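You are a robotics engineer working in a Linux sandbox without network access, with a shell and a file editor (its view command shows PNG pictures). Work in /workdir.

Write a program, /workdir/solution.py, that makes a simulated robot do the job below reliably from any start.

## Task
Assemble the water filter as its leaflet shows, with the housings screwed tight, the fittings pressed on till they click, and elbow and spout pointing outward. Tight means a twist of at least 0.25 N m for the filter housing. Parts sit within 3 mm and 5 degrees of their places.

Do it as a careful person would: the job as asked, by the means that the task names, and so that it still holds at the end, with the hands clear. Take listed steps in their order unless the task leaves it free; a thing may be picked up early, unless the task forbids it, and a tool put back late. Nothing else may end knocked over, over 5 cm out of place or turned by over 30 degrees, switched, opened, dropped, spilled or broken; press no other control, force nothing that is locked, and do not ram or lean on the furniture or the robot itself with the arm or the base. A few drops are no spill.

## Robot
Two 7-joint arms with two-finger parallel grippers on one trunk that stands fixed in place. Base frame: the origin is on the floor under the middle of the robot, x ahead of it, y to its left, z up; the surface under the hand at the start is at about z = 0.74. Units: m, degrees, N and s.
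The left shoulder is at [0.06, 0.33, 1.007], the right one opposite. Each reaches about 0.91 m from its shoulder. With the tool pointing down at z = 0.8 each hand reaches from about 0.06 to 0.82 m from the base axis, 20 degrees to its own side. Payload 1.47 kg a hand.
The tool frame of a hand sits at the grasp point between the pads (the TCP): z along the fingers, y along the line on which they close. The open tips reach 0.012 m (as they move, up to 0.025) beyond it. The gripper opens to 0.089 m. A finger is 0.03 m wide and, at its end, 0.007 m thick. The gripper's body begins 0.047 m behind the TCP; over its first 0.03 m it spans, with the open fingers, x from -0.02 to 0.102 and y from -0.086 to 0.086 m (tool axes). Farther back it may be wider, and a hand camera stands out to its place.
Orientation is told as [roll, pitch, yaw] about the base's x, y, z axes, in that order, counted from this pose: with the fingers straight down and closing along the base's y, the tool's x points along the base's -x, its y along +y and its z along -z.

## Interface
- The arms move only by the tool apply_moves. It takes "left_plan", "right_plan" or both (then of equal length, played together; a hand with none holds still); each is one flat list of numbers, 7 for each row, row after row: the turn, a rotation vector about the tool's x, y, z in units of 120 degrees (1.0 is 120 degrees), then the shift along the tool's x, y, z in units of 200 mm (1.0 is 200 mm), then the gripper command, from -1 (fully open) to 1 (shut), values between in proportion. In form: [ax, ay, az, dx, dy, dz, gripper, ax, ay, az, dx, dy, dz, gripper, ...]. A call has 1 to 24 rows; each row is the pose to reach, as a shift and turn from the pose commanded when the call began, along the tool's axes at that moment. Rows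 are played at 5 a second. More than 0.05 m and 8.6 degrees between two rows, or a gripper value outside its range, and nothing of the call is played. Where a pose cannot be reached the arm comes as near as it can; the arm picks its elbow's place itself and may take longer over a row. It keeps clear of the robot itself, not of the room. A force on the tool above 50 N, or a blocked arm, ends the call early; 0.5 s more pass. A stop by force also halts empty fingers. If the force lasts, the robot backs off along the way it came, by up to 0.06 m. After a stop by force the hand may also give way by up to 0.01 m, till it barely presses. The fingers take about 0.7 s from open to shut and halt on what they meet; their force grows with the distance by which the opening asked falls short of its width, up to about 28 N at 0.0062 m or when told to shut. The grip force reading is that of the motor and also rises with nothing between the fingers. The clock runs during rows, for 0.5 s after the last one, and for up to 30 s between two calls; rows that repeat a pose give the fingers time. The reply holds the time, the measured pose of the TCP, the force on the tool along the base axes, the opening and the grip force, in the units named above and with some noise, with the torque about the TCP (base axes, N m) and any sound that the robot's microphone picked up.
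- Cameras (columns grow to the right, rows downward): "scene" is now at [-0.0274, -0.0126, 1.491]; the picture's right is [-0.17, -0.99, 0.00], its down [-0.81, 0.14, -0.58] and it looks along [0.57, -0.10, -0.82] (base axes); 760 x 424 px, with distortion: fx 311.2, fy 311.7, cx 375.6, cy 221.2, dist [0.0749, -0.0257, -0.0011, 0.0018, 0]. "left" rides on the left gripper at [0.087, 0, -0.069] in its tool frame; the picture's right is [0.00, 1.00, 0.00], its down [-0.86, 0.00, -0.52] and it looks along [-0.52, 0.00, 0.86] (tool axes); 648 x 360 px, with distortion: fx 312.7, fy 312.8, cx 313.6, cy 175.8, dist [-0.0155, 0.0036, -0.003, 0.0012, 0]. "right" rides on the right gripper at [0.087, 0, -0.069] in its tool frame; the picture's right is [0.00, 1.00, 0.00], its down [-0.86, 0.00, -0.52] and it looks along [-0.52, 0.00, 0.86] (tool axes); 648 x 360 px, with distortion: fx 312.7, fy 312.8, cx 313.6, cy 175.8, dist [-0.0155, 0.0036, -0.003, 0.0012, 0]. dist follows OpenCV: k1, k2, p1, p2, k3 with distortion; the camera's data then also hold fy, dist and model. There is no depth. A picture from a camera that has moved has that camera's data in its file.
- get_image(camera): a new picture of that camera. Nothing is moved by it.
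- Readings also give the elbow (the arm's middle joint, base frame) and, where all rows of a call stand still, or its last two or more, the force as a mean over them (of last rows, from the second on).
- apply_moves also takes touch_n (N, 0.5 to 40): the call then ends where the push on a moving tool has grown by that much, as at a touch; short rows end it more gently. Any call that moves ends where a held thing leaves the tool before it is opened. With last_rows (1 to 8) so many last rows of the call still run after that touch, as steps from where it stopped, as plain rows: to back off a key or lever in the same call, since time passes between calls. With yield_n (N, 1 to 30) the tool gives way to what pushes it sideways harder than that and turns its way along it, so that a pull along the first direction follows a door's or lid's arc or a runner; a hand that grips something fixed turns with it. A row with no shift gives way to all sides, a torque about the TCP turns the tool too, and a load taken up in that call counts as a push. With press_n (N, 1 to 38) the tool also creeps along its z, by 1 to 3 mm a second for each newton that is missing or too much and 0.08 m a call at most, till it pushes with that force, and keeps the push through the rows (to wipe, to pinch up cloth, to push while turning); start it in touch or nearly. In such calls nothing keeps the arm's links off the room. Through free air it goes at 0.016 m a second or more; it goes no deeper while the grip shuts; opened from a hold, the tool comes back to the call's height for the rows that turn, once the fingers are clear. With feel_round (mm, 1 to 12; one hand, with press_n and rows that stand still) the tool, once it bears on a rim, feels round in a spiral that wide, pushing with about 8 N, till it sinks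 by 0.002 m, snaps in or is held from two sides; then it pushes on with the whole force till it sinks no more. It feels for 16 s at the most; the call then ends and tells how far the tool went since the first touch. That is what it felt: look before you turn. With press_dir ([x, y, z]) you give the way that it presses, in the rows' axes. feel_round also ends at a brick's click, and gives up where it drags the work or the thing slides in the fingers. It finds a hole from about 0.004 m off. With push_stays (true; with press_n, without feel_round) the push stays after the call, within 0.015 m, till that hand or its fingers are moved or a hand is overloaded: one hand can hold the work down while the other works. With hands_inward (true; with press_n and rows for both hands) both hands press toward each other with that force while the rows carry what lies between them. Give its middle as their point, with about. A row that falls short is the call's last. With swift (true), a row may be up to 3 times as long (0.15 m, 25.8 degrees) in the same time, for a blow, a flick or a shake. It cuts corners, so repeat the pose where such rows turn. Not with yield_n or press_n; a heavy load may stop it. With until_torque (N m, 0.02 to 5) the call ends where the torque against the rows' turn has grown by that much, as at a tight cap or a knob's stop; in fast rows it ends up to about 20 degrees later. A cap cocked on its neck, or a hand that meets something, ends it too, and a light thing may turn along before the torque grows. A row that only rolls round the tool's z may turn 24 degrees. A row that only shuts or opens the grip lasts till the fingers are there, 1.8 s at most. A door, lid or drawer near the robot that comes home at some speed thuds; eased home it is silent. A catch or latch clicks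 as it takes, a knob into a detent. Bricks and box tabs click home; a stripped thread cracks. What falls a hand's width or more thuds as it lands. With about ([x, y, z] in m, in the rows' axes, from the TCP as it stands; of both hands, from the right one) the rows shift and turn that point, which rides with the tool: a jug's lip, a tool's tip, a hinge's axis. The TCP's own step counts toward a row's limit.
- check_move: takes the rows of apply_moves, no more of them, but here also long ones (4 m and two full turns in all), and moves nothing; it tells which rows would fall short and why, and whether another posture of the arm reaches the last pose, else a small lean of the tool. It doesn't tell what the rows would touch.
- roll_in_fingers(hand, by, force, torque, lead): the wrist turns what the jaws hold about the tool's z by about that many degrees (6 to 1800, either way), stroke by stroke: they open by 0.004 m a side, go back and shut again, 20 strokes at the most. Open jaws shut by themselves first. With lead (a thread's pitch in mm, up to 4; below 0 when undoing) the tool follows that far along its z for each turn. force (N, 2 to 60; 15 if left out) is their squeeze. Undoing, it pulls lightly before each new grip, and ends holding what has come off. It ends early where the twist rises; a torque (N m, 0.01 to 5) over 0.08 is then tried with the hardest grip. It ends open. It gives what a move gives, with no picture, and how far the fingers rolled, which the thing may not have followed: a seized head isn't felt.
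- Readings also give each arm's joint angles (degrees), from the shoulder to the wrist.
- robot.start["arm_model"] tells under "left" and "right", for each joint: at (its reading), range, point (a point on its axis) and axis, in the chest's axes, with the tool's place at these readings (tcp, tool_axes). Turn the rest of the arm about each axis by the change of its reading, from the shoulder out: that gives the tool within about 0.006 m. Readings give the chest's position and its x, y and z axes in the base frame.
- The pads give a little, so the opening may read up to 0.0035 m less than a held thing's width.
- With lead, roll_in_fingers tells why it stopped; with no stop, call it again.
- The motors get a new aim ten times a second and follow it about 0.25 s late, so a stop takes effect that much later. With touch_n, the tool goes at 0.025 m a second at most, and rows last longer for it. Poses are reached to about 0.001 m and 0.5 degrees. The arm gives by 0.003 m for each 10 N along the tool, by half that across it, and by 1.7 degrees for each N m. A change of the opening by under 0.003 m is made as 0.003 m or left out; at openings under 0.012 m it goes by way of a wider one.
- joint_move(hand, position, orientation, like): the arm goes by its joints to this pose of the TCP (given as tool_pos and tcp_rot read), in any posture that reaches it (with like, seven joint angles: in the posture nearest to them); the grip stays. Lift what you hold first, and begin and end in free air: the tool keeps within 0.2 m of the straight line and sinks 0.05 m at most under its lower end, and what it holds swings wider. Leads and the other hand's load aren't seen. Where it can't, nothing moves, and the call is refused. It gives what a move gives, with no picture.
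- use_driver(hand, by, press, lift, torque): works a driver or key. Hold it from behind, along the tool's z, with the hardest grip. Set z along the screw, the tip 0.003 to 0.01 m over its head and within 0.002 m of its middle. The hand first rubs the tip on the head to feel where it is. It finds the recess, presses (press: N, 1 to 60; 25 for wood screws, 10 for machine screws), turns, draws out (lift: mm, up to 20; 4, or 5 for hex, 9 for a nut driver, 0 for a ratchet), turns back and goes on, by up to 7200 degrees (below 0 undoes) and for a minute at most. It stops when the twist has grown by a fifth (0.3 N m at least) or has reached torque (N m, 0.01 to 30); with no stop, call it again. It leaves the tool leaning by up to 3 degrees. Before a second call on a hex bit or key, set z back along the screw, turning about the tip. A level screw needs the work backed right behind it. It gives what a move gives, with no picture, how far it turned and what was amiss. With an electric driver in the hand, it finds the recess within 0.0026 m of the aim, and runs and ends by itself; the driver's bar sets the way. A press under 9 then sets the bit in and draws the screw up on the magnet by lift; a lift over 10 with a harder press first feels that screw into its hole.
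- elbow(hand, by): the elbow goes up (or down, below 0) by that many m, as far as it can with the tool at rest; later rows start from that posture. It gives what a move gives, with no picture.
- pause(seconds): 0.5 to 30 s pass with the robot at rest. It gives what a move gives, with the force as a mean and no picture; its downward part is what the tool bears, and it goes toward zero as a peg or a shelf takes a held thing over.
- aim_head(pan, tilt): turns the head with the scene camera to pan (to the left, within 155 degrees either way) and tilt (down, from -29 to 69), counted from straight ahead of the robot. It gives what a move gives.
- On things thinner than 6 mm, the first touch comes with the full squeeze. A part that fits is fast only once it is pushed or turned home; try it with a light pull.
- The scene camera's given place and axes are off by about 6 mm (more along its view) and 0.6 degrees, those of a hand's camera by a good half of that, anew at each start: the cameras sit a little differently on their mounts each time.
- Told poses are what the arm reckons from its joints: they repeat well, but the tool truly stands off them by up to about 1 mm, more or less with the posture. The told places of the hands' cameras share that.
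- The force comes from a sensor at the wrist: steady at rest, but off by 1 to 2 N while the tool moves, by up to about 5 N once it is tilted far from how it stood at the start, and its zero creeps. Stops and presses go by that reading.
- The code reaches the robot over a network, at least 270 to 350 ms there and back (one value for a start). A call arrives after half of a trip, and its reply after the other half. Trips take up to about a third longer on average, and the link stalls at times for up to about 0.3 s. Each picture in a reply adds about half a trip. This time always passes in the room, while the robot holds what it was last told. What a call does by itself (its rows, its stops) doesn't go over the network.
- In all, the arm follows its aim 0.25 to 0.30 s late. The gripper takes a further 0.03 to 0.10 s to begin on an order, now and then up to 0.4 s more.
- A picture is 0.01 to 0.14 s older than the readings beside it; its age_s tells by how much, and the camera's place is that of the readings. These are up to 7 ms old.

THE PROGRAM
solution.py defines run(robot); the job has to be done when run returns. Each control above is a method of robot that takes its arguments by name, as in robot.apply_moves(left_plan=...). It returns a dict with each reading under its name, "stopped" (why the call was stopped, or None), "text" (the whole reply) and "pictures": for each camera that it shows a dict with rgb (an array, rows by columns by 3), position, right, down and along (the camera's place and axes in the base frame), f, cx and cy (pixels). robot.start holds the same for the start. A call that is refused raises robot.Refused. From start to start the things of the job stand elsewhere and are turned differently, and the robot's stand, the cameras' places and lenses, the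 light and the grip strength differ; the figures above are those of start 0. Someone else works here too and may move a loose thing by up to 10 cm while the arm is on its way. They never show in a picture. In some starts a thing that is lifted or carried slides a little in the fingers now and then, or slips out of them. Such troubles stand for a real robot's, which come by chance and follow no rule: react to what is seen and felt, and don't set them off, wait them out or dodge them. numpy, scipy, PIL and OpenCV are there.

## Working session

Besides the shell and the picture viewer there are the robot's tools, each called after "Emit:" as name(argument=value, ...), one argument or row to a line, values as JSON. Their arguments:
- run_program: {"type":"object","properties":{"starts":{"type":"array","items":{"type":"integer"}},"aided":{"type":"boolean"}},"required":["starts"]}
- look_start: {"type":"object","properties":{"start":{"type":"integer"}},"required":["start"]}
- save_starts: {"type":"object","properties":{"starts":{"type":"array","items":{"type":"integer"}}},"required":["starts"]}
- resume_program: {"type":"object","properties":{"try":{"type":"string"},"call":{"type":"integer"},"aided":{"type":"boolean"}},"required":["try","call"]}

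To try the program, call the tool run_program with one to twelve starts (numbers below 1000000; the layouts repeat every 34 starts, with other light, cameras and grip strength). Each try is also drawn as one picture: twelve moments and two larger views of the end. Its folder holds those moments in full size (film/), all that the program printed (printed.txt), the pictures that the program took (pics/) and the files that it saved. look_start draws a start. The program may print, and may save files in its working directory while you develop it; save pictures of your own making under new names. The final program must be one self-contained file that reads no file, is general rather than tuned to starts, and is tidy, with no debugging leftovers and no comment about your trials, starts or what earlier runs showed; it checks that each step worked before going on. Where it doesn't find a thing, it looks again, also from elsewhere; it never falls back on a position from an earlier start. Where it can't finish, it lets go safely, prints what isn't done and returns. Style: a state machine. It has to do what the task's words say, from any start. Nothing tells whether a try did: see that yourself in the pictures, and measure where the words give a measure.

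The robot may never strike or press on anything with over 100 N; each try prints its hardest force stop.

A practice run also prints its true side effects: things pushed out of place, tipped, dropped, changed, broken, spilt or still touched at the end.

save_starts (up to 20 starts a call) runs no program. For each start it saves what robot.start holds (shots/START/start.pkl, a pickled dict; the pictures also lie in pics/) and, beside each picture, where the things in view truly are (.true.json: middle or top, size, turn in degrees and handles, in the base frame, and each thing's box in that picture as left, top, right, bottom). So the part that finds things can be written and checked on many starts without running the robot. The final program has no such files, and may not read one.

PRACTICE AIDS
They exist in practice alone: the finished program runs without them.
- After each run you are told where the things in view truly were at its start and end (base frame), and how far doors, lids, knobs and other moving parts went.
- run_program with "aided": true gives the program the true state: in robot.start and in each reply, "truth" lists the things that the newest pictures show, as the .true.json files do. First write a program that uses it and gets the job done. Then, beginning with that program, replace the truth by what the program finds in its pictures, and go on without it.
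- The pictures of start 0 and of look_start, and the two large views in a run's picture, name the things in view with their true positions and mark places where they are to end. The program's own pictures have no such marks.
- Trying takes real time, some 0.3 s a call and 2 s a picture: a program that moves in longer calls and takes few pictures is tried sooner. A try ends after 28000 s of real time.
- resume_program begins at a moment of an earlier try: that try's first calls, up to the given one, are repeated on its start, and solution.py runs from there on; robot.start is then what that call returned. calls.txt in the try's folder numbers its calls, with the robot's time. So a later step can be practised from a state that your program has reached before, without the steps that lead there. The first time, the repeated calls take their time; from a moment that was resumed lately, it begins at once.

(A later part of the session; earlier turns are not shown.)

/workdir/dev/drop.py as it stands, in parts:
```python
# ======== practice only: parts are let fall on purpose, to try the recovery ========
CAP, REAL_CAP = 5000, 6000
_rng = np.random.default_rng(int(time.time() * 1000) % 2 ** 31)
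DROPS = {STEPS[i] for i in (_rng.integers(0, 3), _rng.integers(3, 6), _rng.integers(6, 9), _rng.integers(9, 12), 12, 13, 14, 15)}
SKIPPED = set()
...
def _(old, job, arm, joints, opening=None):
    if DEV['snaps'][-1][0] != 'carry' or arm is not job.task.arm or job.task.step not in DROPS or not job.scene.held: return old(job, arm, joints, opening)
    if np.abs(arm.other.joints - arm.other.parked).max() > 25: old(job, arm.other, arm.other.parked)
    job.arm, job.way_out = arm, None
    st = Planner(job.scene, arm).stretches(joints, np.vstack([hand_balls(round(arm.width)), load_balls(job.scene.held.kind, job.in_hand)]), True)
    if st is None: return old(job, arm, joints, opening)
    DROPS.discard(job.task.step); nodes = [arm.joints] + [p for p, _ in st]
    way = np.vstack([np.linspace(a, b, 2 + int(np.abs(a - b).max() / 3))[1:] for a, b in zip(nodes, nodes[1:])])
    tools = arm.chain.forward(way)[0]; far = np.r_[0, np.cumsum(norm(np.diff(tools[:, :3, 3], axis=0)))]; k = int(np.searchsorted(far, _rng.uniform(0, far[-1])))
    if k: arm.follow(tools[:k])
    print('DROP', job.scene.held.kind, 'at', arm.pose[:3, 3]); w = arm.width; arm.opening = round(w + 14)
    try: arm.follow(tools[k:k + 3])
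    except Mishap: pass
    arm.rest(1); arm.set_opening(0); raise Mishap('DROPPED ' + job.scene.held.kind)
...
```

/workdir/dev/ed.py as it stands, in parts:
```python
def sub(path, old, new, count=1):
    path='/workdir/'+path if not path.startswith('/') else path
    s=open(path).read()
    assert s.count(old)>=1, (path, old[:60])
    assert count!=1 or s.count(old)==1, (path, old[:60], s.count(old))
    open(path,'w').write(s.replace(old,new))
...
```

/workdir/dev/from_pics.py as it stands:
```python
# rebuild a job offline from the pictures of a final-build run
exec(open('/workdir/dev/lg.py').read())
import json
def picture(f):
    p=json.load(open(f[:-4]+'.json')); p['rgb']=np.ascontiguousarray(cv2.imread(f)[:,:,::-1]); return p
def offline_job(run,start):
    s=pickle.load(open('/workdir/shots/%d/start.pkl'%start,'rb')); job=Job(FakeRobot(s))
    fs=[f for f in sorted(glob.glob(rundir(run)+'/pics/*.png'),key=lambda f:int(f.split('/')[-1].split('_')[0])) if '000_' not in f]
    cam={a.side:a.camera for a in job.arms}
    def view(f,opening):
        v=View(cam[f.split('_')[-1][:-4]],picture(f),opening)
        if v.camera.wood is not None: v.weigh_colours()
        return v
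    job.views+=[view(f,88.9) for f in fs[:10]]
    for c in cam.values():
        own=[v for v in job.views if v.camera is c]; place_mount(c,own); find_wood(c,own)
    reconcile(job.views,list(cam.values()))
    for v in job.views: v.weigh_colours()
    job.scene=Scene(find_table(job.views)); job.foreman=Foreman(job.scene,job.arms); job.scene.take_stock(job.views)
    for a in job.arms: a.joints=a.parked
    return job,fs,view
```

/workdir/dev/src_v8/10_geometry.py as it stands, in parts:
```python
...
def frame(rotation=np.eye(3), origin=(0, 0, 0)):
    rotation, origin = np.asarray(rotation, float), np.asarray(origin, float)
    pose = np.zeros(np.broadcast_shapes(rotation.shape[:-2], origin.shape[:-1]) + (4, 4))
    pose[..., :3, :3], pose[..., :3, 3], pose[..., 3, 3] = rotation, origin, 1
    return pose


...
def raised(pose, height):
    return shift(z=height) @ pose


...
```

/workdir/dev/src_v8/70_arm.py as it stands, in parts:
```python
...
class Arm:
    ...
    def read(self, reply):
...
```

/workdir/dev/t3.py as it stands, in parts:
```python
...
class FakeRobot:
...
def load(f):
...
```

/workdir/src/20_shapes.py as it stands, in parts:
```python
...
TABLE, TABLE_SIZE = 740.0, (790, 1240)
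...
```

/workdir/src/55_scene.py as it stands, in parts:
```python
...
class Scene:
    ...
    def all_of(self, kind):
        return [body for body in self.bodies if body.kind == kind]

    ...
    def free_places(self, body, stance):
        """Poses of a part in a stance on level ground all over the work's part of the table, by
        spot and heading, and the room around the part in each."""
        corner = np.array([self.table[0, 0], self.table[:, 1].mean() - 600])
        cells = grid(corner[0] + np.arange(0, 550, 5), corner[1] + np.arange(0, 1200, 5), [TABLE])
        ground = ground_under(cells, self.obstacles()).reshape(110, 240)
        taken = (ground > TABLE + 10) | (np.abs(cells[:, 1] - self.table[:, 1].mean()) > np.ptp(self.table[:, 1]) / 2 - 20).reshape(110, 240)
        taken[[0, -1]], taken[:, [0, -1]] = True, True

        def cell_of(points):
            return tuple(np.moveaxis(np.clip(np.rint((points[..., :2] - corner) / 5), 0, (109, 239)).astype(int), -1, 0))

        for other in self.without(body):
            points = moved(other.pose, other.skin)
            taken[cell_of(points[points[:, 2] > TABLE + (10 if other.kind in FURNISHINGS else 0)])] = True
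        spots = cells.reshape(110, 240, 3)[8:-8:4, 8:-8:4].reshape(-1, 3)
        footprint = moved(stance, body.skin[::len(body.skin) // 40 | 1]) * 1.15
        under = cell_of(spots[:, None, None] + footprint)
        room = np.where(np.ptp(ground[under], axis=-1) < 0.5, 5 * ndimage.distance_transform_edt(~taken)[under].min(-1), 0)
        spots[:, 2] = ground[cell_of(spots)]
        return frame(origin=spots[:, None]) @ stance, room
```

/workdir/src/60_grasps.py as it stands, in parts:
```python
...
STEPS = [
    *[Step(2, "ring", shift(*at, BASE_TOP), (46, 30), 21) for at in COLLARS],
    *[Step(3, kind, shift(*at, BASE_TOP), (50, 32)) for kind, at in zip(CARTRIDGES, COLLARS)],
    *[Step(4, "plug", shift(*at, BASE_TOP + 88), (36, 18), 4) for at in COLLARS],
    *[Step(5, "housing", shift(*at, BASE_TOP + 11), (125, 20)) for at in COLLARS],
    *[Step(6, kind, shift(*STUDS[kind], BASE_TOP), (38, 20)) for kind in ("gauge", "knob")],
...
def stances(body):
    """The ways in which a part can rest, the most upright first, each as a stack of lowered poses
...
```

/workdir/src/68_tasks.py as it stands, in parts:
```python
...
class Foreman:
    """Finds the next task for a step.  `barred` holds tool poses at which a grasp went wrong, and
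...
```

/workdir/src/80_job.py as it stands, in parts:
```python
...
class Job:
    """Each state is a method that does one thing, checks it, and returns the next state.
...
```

```bash
cd /workdir; export OMP_NUM_THREADS=1 OPENBLAS_NUM_THREADS=1; python - <<'E'
exec(open('dev/ed.py').read())
S='src/55_scene.py'
sub(S,'''        spots[:, 2] = ground[cell_of(spots)]
        return frame(origin=spots[:, None]) @ stance, room''','''        return raised(frame(origin=spots[:, None]) @ stance, ground[under].max(-1) - TABLE), room''')
s=open('dev/drop.py').read()
s=s.replace("CAP, REAL_CAP = 5000, 6000","CAP, REAL_CAP = 2600, 2400")
a=s.index('DROPS = {'); b=s.index('@_patch')
s=s[:a]+"DROPS = [STEPS[14], STEPS[15], STEPS[15]]\nSKIPPED = set(STEPS[:9])\n"+s[b:]
s=s.replace('DROPS.discard(','DROPS.remove(')
open('dev/drop2.py','w').write(s)
E
cat > /tmp/a.py <<'E'
exec(open('/workdir/dev/from_pics.py').read())
s=pickle.load(open('/workdir/shots/206/start.pkl','rb')); job=Job(FakeRobot(s))
sc,cams=pickle.load(open('/tmp/k206.pkl','rb'))
for a in job.arms: a.joints=a.parked
job.scene=sc; job.foreman=Foreman(sc,job.arms)
sp=sc.all_of('spout')[0]
for st in stances(sp):
    P,room=sc.free_places(sp,st); print(P.shape,room.shape,Counter(np.round(P[room>25][:,2,3]).tolist()))
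E
python /tmp/a.py; dev/build.sh dev/drop2.py
```

```text
(1344, 24, 4, 4) (1344, 24) Counter({750.0: 1620, 757.0: 51})
2832 solution.py
```

```bash
cd /workdir && ls && ls src dev && wc -l src/* && cat dev/build.sh && cat dev/drop2.py
```

```text
dev
pics
runs
shots
solution.py
src
start0
view
dev:
ba.py
ba2.py
build.sh
cam.py
case.py
colours.pkl
colours.py
drop.py
drop2.py
dump.py
e1.py
e10.py
e11.py
e2.py
e3.py
e4.py
e5.py
e6.py
e7.py
e8.py
e9.py
ed.py
eng0.py
from_pics.py
held_carbon.pkl
held_elbow.pkl
held_eval.py
held_gauge.pkl
held_housing.pkl
held_knob.pkl
held_plug.pkl
held_resin.pkl
held_ring.pkl
held_sediment.pkl
held_set.py
held_spout.pkl
kin.py
lg.py
lib0.py
lib1.py
lib2.py
load.py
m1.py
m2.py
m3.py
m4.py
mk.sh
mont.py
ortho.py
ref.py
res.py
res_pics.py
shapefit.py
sheet.py
src_v1
src_v2
src_v3
src_v4
src_v5
src_v6
src_v7
src_v8
stats.py
survey_prog.py
t1.py
t1.sh
t2.py
t3.py
t3.sh
t4.py
t4.sh
tosurvey.py
truth.py
vs.pkl
vs0.pkl
wrap.py

src:
00_head.py
10_geometry.py
20_shapes.py
30_kinematics.py
40_camera.py
50_sight.py
55_scene.py
60_grasps.py
65_planner.py
68_tasks.py
70_arm.py
80_job.py
    18 src/00_head.py
   115 src/10_geometry.py
   191 src/20_shapes.py
   154 src/30_kinematics.py
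   184 src/40_camera.py
   401 src/50_sight.py
   226 src/55_scene.py
   123 src/60_grasps.py
   315 src/65_planner.py
   204 src/68_tasks.py
   113 src/70_arm.py
   581 src/80_job.py
  2625 total
#!/bin/bash
# build.sh [final | extra files...]
cd /workdir
if [ "$1" = final ]; then cat src/[0-9]*.py > solution.py; else cat src/[0-9]*.py dev/wrap.py "$@" > solution.py; fi
python -c "compile(open('solution.py').read(),'solution.py','exec')" && wc -l solution.py


# ======== practice only: parts are let fall on purpose, to try the recovery ========
CAP, REAL_CAP = 2600, 2400
_rng = np.random.default_rng(int(time.time() * 1000) % 2 ** 31)
DROPS = [STEPS[14], STEPS[15], STEPS[15]]
SKIPPED = set(STEPS[:9])
@_patch(Job, 'travel')
def _(old, job, arm, joints, opening=None):
    if DEV['snaps'][-1][0] != 'carry' or arm is not job.task.arm or job.task.step not in DROPS or not job.scene.held: return old(job, arm, joints, opening)
    if np.abs(arm.other.joints - arm.other.parked).max() > 25: old(job, arm.other, arm.other.parked)
    job.arm, job.way_out = arm, None
    st = Planner(job.scene, arm).stretches(joints, np.vstack([hand_balls(round(arm.width)), load_balls(job.scene.held.kind, job.in_hand)]), True)
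    if st is None: return old(job, arm, joints, opening)
    DROPS.remove(job.task.step); nodes = [arm.joints] + [p for p, _ in st]
    way = np.vstack([np.linspace(a, b, 2 + int(np.abs(a - b).max() / 3))[1:] for a, b in zip(nodes, nodes[1:])])
    tools = arm.chain.forward(way)[0]; far = np.r_[0, np.cumsum(norm(np.diff(tools[:, :3, 3], axis=0)))]; k = int(np.searchsorted(far, _rng.uniform(0, far[-1])))
    if k: arm.follow(tools[:k])
    print('DROP', job.scene.held.kind, 'at', arm.pose[:3, 3]); w = arm.width; arm.opening = round(w + 14)
    try: arm.follow(tools[k:k + 3])
    except Mishap: pass
    arm.rest(1); arm.set_opening(0); raise Mishap('DROPPED ' + job.scene.held.kind)
@_patch(Job, 'is_done')
def _(old, job, step): return step in SKIPPED or old(job, step)
@_patch(Job, 'straddle')
def _(old, job):
    job.secured.add(job.seated[next(filter(job.is_seated, job.open_steps()))]); return job.decide
@_patch(Job, 'give_up')
def _(old, job):
    nxt = old(job)
    if job.scene.held or job.mishaps >= MOST_MISHAPS or 'base' in job.scene.missing(): return nxt
    steps = job.open_steps(); note = 'FAIL %s missing %s snap %d' % ([s.kind for s in steps], job.scene.missing(), len(DEV['snaps']) - 1); print(note); DEV['notes'].append(note); SKIPPED.update(steps); job.rounds.clear()
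    for kind in job.scene.missing(): STOCK[kind] = (len(job.scene.all_of(kind)), STOCK[kind][1])
    return job.decide
for _n in ('straddle', 'give_up'): getattr(Job, _n).__name__ = _n
SEATS['filter housing'] = [(x, 32, 849) for x in (-87, 0, 87)]
```

```bash
cd /workdir && cp -r src dev/src_v9 && dev/build.sh dev/drop2.py && cat dev/wrap.py
```

```text
2832 solution.py


# ======== development wrapper (not part of the final program) ========
import pickle, time, io, os, sys, traceback, base64, zlib
np.set_printoptions(precision=1, suppress=True, linewidth=200)
DEV = dict(calls=0, t=0.0, log=[], snaps=[], pics=0, truth=None, notes=[])
T0 = time.time()
class Spy:
    def __init__(s, robot): s.r = robot; s.start = robot.start; s.Refused = robot.Refused; s.note('start', {}, robot.start)
    def note(s, n, kw, r):
        DEV['t'] = r.get('time_s', DEV['t'])
        if r.get('truth') is not None and n == 'get_image': DEV['truth'] = r['truth']
        q = dict(r)
        if q.get('pictures'): q['pictures'] = {k: dict(p, rgb=cv2.imencode('.png', np.ascontiguousarray(p['rgb']), [cv2.IMWRITE_PNG_COMPRESSION, 1])[1]) for k, p in q['pictures'].items() if k != 'scene'}
        DEV['log'].append((n, kw, q))
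        extra = [l[:150] for l in r.get('text', '').split('\n') if n not in ('get_image', 'start') and not l.startswith(('left_', 'right_', 'chest', 'head', 'time', 'left joints', 'right joints', 'stops so', 'truth', 'hardest'))]
        if extra: print('     !', DEV['calls'], n, {k: v for k, v in kw.items() if 'plan' not in k and k not in ('like', 'position', 'orientation', 'press_dir')}, [e.split('; the commanded')[0] for e in extra])
    def __getattr__(s, n):
        f = getattr(s.r, n)
        def g(**kw):
            try: r = f(**kw)
            except s.Refused as e:
                DEV['log'].append((n, kw, str(e))); print('     ! REFUSED', n, e); raise
            DEV['calls'] += 1; s.note(n, kw, r); return r
        return g
class _P(pickle.Pickler):
    def persistent_id(s, o):
        if isinstance(o, Spy): return ('robot',)
        if isinstance(o, View): return ('view', o.number, o.side, o.opening, o.camera, o.nudge)
        if isinstance(o, Step): return ('step', [*STEPS, INTO_HOLDER].index(o))
        if isinstance(o, Body): return None
        if isinstance(o, np.ndarray) and o.size > 200:
            for k, v in SKINS.items():
                if o is v: return ('skin', k)
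            if o.shape == (360, 648): return ('none',)
        if isinstance(o, list):
            for k, v in SHAPES.items():
                if o is v: return ('shape', k)
        if isinstance(o, type) and o.__module__ == Job.__module__ and o.__name__ in globals(): return ('class', o.__name__)
def snap(job):
    b = io.BytesIO(); _P(b, 2).dump(job); return b.getvalue()
def unsnap(data, robot, log=None):
    class U(pickle.Unpickler):
        def persistent_load(s, p):
            if p[0] == 'robot': return robot
            if p[0] == 'view': return ('VIEW',) + tuple(p[1:])
            if p[0] == 'step': return [*STEPS, INTO_HOLDER][p[1]]
            if p[0] == 'skin': return SKINS[p[1]]
            if p[0] == 'shape': return SHAPES[p[1]]
            if p[0] == 'class': return globals()[p[1]]
    job = U(io.BytesIO(data)).load()
    pics = job.lenses
    for arm in job.arms: arm.camera.maps = Camera(dict(pics[arm.side], rgb=np.zeros((360, 648, 3), np.uint8))).maps
    views, job.views = job.views, []
    if log is not None:
        for _, number, side, opening, camera, *nudge in views:
            p = dict(log[number][2]['pictures'][side]); p['rgb'] = cv2.imdecode(p['rgb'], 1)
            v = View(camera, p, opening); v.number, v.side, v.nudge = number, side, (nudge or [np.eye(4)])[0]
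            if camera.wood is not None: v.weigh_colours()
            job.views.append(v)
    return job
def _patch(owner, name):
    def deco(w):
        old = getattr(owner, name) if owner else globals()[name]
        @functools.wraps(old)
        def new(*a, **k): return w(old, *a, **k)
        setattr(owner, name, new) if owner else globals().__setitem__(name, new)
    return deco
@_patch(Arm, 'look')
def _(old, arm):
    v = old(arm); v.number, v.side = len(DEV['log']) - 1, arm.side; return v
def _state(name):
    @_patch(Job, name)
    def _(old, job):
        DEV['snaps'].append((name, DEV['calls'], len(DEV['log']), snap(job))); t = time.process_time()
        a, k = job.arm, job.task
        if name in ('reach', 'carry') and (name == 'reach' or k.plan.pick is None):
            print('== %s %s %s cost %.1f lean %s/%.0f w%.0f at %s tilt %.0f' % (k.arm.side, k.body.kind, 'step %d' % [*STEPS, INTO_HOLDER].index(k.step) if k.step else 'ASIDE %s tilt %.0f' % (k.goal[:3, 3], tilt(k.goal)), k.plan.cost,
                  '%.0f' % (180 - tilt(k.plan.pick.tool)) if k.plan.pick else '-', 180 - tilt(k.plan.place.tool), k.plan.grasp.width, k.body.centre, tilt(k.body.pose)))
        extra = ''
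        if name == 'decide' and job.scene.all_of('base') and job.open_steps() and job.open_steps()[0].stage > globals().get('LAST_STAGE', 9): return job.finish
        if name == 'decide' and (DEV['t'] > globals().get('CAP', 2600) or time.time() - T0 > globals().get('REAL_CAP', 3300)): DEV['notes'].append('CAP'); return job.finish
        if name == 'decide' and 'ON_DECIDE' in globals(): ON_DECIDE(job)
        if name == 'withdraw': extra = 'turned %.0f' % job.screwing.turned; DEV['notes'].append('T%.0f/%.2f' % (job.screwing.turned, a.torque[2]))
        if name in ('lay_down', 'give_up'): DEV['notes'].append(name)
        if name in ('press', 'release'): extra = 'height %.1f F %s' % (job.height(), a.force - job.idle_force)
        if name in ('carry', 'release'): extra += ' w %.1f' % a.width
        if name in ('hunt', 'give_up'): extra = 'missing %s' % job.scene.missing()
        print('%6.0f s call %d snap %d %s %s' % (DEV['t'], DEV['calls'], len(DEV['snaps']) - 1, name, extra))
        try: return old(job)
        finally:
            if time.process_time() - t > 6: print('     cpu %.0f s' % (time.process_time() - t))
for _n in 'survey hunt inspect decide replan reach shove grasp carry align insert press release tamp check straddle stroke tighten withdraw recover lay_down give_up finish'.split(): _state(_n)
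LAST = dict(support=0, match=0)
@_patch(None, 'fit_edges')
def _(old, body, *a, **k):
    before, c = body.pose, body.centre; s = old(body, *a, **k); LAST.setdefault('all', []).append(s); LAST.update(support=s, before=before, after=body.pose, shift=body.centre - c); return s
@_patch(None, 'sighting')
def _(old, *a, **k):
    o = old(*a, **k); LAST['match'] = o.match; return o
def _true(body):
    names = {'base': 'base', 'knob': 'knob', 'gauge': 'gauge'}
    c = [t for t in DEV['truth'] or [] if body.kind in t['name'] and 'centre' in t and not (body.kind != 'plug' and 'plug' in t['name'])]
    if not c: return ''
    t = min(c, key=lambda t: norm(1000 * np.array(t['centre']) - body.centre))
    return 'truth-est %s tilt %s/%.0f' % (1000 * np.array(t['centre']) - body.centre, t['tilt'], tilt(body.pose))
@_patch(Scene, 'confirm')
def _(old, scene, body, view, *a):
    LAST['all'] = []; before, c = body.pose, body.centre; r = old(scene, body, view, *a)
    print('     confirm', body.kind, r, 'sup %.2f match %.2f' % (max(LAST['all']), LAST['match']), body.centre - c, rotation_vector(body.pose @ inverse(before)), _true(body)); return r
@_patch(Scene, 'sight_base')
def _(old, scene, view, seat, *but):
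    LAST['support'] = -1; r = old(scene, view, seat, *but)
    if LAST['support'] < 0: print('     base not in view'); return r
    print('     base sup %.2f' % LAST['support'], ((LAST['after'] - LAST['before']) @ seat)[:3, 3], np.round(rotation_vector(LAST['after'] @ inverse(LAST['before'])), 2).tolist(), _true(scene.base)); return r
@_patch(Scene, 'sight_holder')
def _(old, scene, view, *but):
    LAST['support'] = -1; r = old(scene, view, *but)
    print('     holder sup %.2f' % LAST['support'], LAST.get('shift'), 'log', view.number); return r
@_patch(Scene, 'sight_held')
def _(old, scene, view, tool, in_hand):
    LAST['all'] = []; r = old(scene, view, tool, in_hand); m = scene.held.middle
    print('     held sup', ' '.join('%.2f' % x for x in LAST['all']), 'SLID' if r[1] else '', *(['NONE'] if r[0] is None else [point_of(r[0], m) - point_of(in_hand, m), rotation_vector(r[0] @ inverse(in_hand)), _true(scene.held.at(tool @ r[0]))]), 'log', view.number); return r
@_patch(Scene, 'find')
def _(old, scene, kind, views):
    r = old(scene, kind, views)
    if not r or DEV['snaps'][-1][0] != 'survey': print('     find', kind, r, scene.bodies[-1].centre if r else np.ravel(scene.hints[kind]).astype(int), 'sup %.2f match %.2f' % (LAST['support'], LAST['match']), _true(scene.bodies[-1]) if r else '')
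    return r
@_patch(Arm, 'follow')
def _(old, arm, poses, **o):
    p = arm.pose; r = old(arm, poses, **o)
    if 'until_torque' in o or 'press_n' in o or DEV['snaps'][-1][0] == 'tighten': print('     %s' % {k: v for k, v in o.items() if k != 'press_dir'}, 'turned %.0f' % (90 - heading(arm.pose @ inverse(p) @ turn(Z, 90))), 'moved', arm.pose[:3, 3] - p[:3, 3], 'F', arm.force, 'Tz %.2f' % arm.torque[2], 'w %.1f' % arm.width)
    return r
@_patch(Planner, 'route')
def _(old, planner, goal, spheres, room, loaded):
    r = old(planner, goal, spheres, room, loaded)
    if r is None or len(r) > 1: print('     route room', room, None if r is None else len(r))
    return r
SEATS = {'sealing ring': [(x, 32, 778) for x in (-87, 0, 87)], 'sediment cartridge': [(-87, 32, 826)], 'carbon cartridge': [(0, 32, 826)], 'resin cartridge': [(87, 32, 826)],
         'cartridge plug': [(x, 32, 879) for x in (-87, 0, 87)], 'filter housing': [(x, 32, 843) for x in (-87, 0, 87)], 'pressure gauge': [(-40, -50, 793)], 'flow knob': [(35, -50, 788)], 'inlet elbow': [(-117, -50, 792)]}
def verdict(truth):
    base = [t for t in truth or [] if t['name'] == 'filter base']
    if not base: return 'no truth'
    B = shift(*(1000 * np.array(base[0]['centre'][:2])), 0) @ turn(Z, base[0]['yaw']); out = []
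    for name, seats in SEATS.items():
        P = [(point_of(inverse(B), 1000 * np.array(t['centre'])), t) for t in truth if t['name'] == name]
        for s in seats:
            d, t = min(((norm(p - s), t) for p, t in P), key=lambda x: x[0], default=(999, None))
            if d > 2.6 or min(t['tilt'], 180 - t['tilt']) > 3: out.append('%s %.0f' % (name.split()[0 if 'cartridge' in name[4:] else 1], d))
            elif 'elbow' in name: out.append('(elbow yaw %.0f)' % wrapped(t['yaw'] - base[0]['yaw'] - 180))
    return ' '.join(out)
def run(robot):
    t0 = time.time(); spy = Spy(robot); real_out, sys.stdout = sys.stdout, open('trace.txt', 'w', buffering=1); end = ''
    try:
        if 'RESUME' in globals():
            name, data = RESUME; job = unsnap(zlib.decompress(base64.b64decode(data)), spy); DEV['calls'] = RESUME_CALL
            for arm in job.arms:
                if arm.side + '_tcp_rot' in robot.start: arm.read(robot.start)
        else:
            name, job = 'survey', Job(spy)
            job.lenses = {k: {a: b for a, b in p.items() if a != 'rgb'} for k, p in robot.start['pictures'].items()}
            for v, a in zip(job.views, job.arms): v.number, v.side = 0, a.side
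        if 'TWEAK' in globals(): TWEAK(job)
        job.run(getattr(job, name))
        if robot.start.get('truth') is not None and 'LAST_STAGE' not in globals():
            end = verdict(robot.get_image(camera='scene').get('truth'))
    except Exception: traceback.print_exc(file=sys.stdout); end = 'CRASH ' + traceback.format_exc()[-300:]
    finally:
        print('VERDICT', end, DEV['notes']); sys.stdout.close(); sys.stdout = real_out; lines = open('trace.txt').read().split('\n')
        pickle.dump(DEV, open('dev.pkl', 'wb'))
        print('%d mishaps;' % sum(l.startswith('While') for l in lines), [l[:40] for l in lines if l.startswith(('Not done', 'The filter'))], [n for n in DEV['notes'] if n[:4] in ('FAIL', 'CAP')], end, 'real %.0f s, sim %.0f s' % (time.time() - t0, DEV['t']))
```

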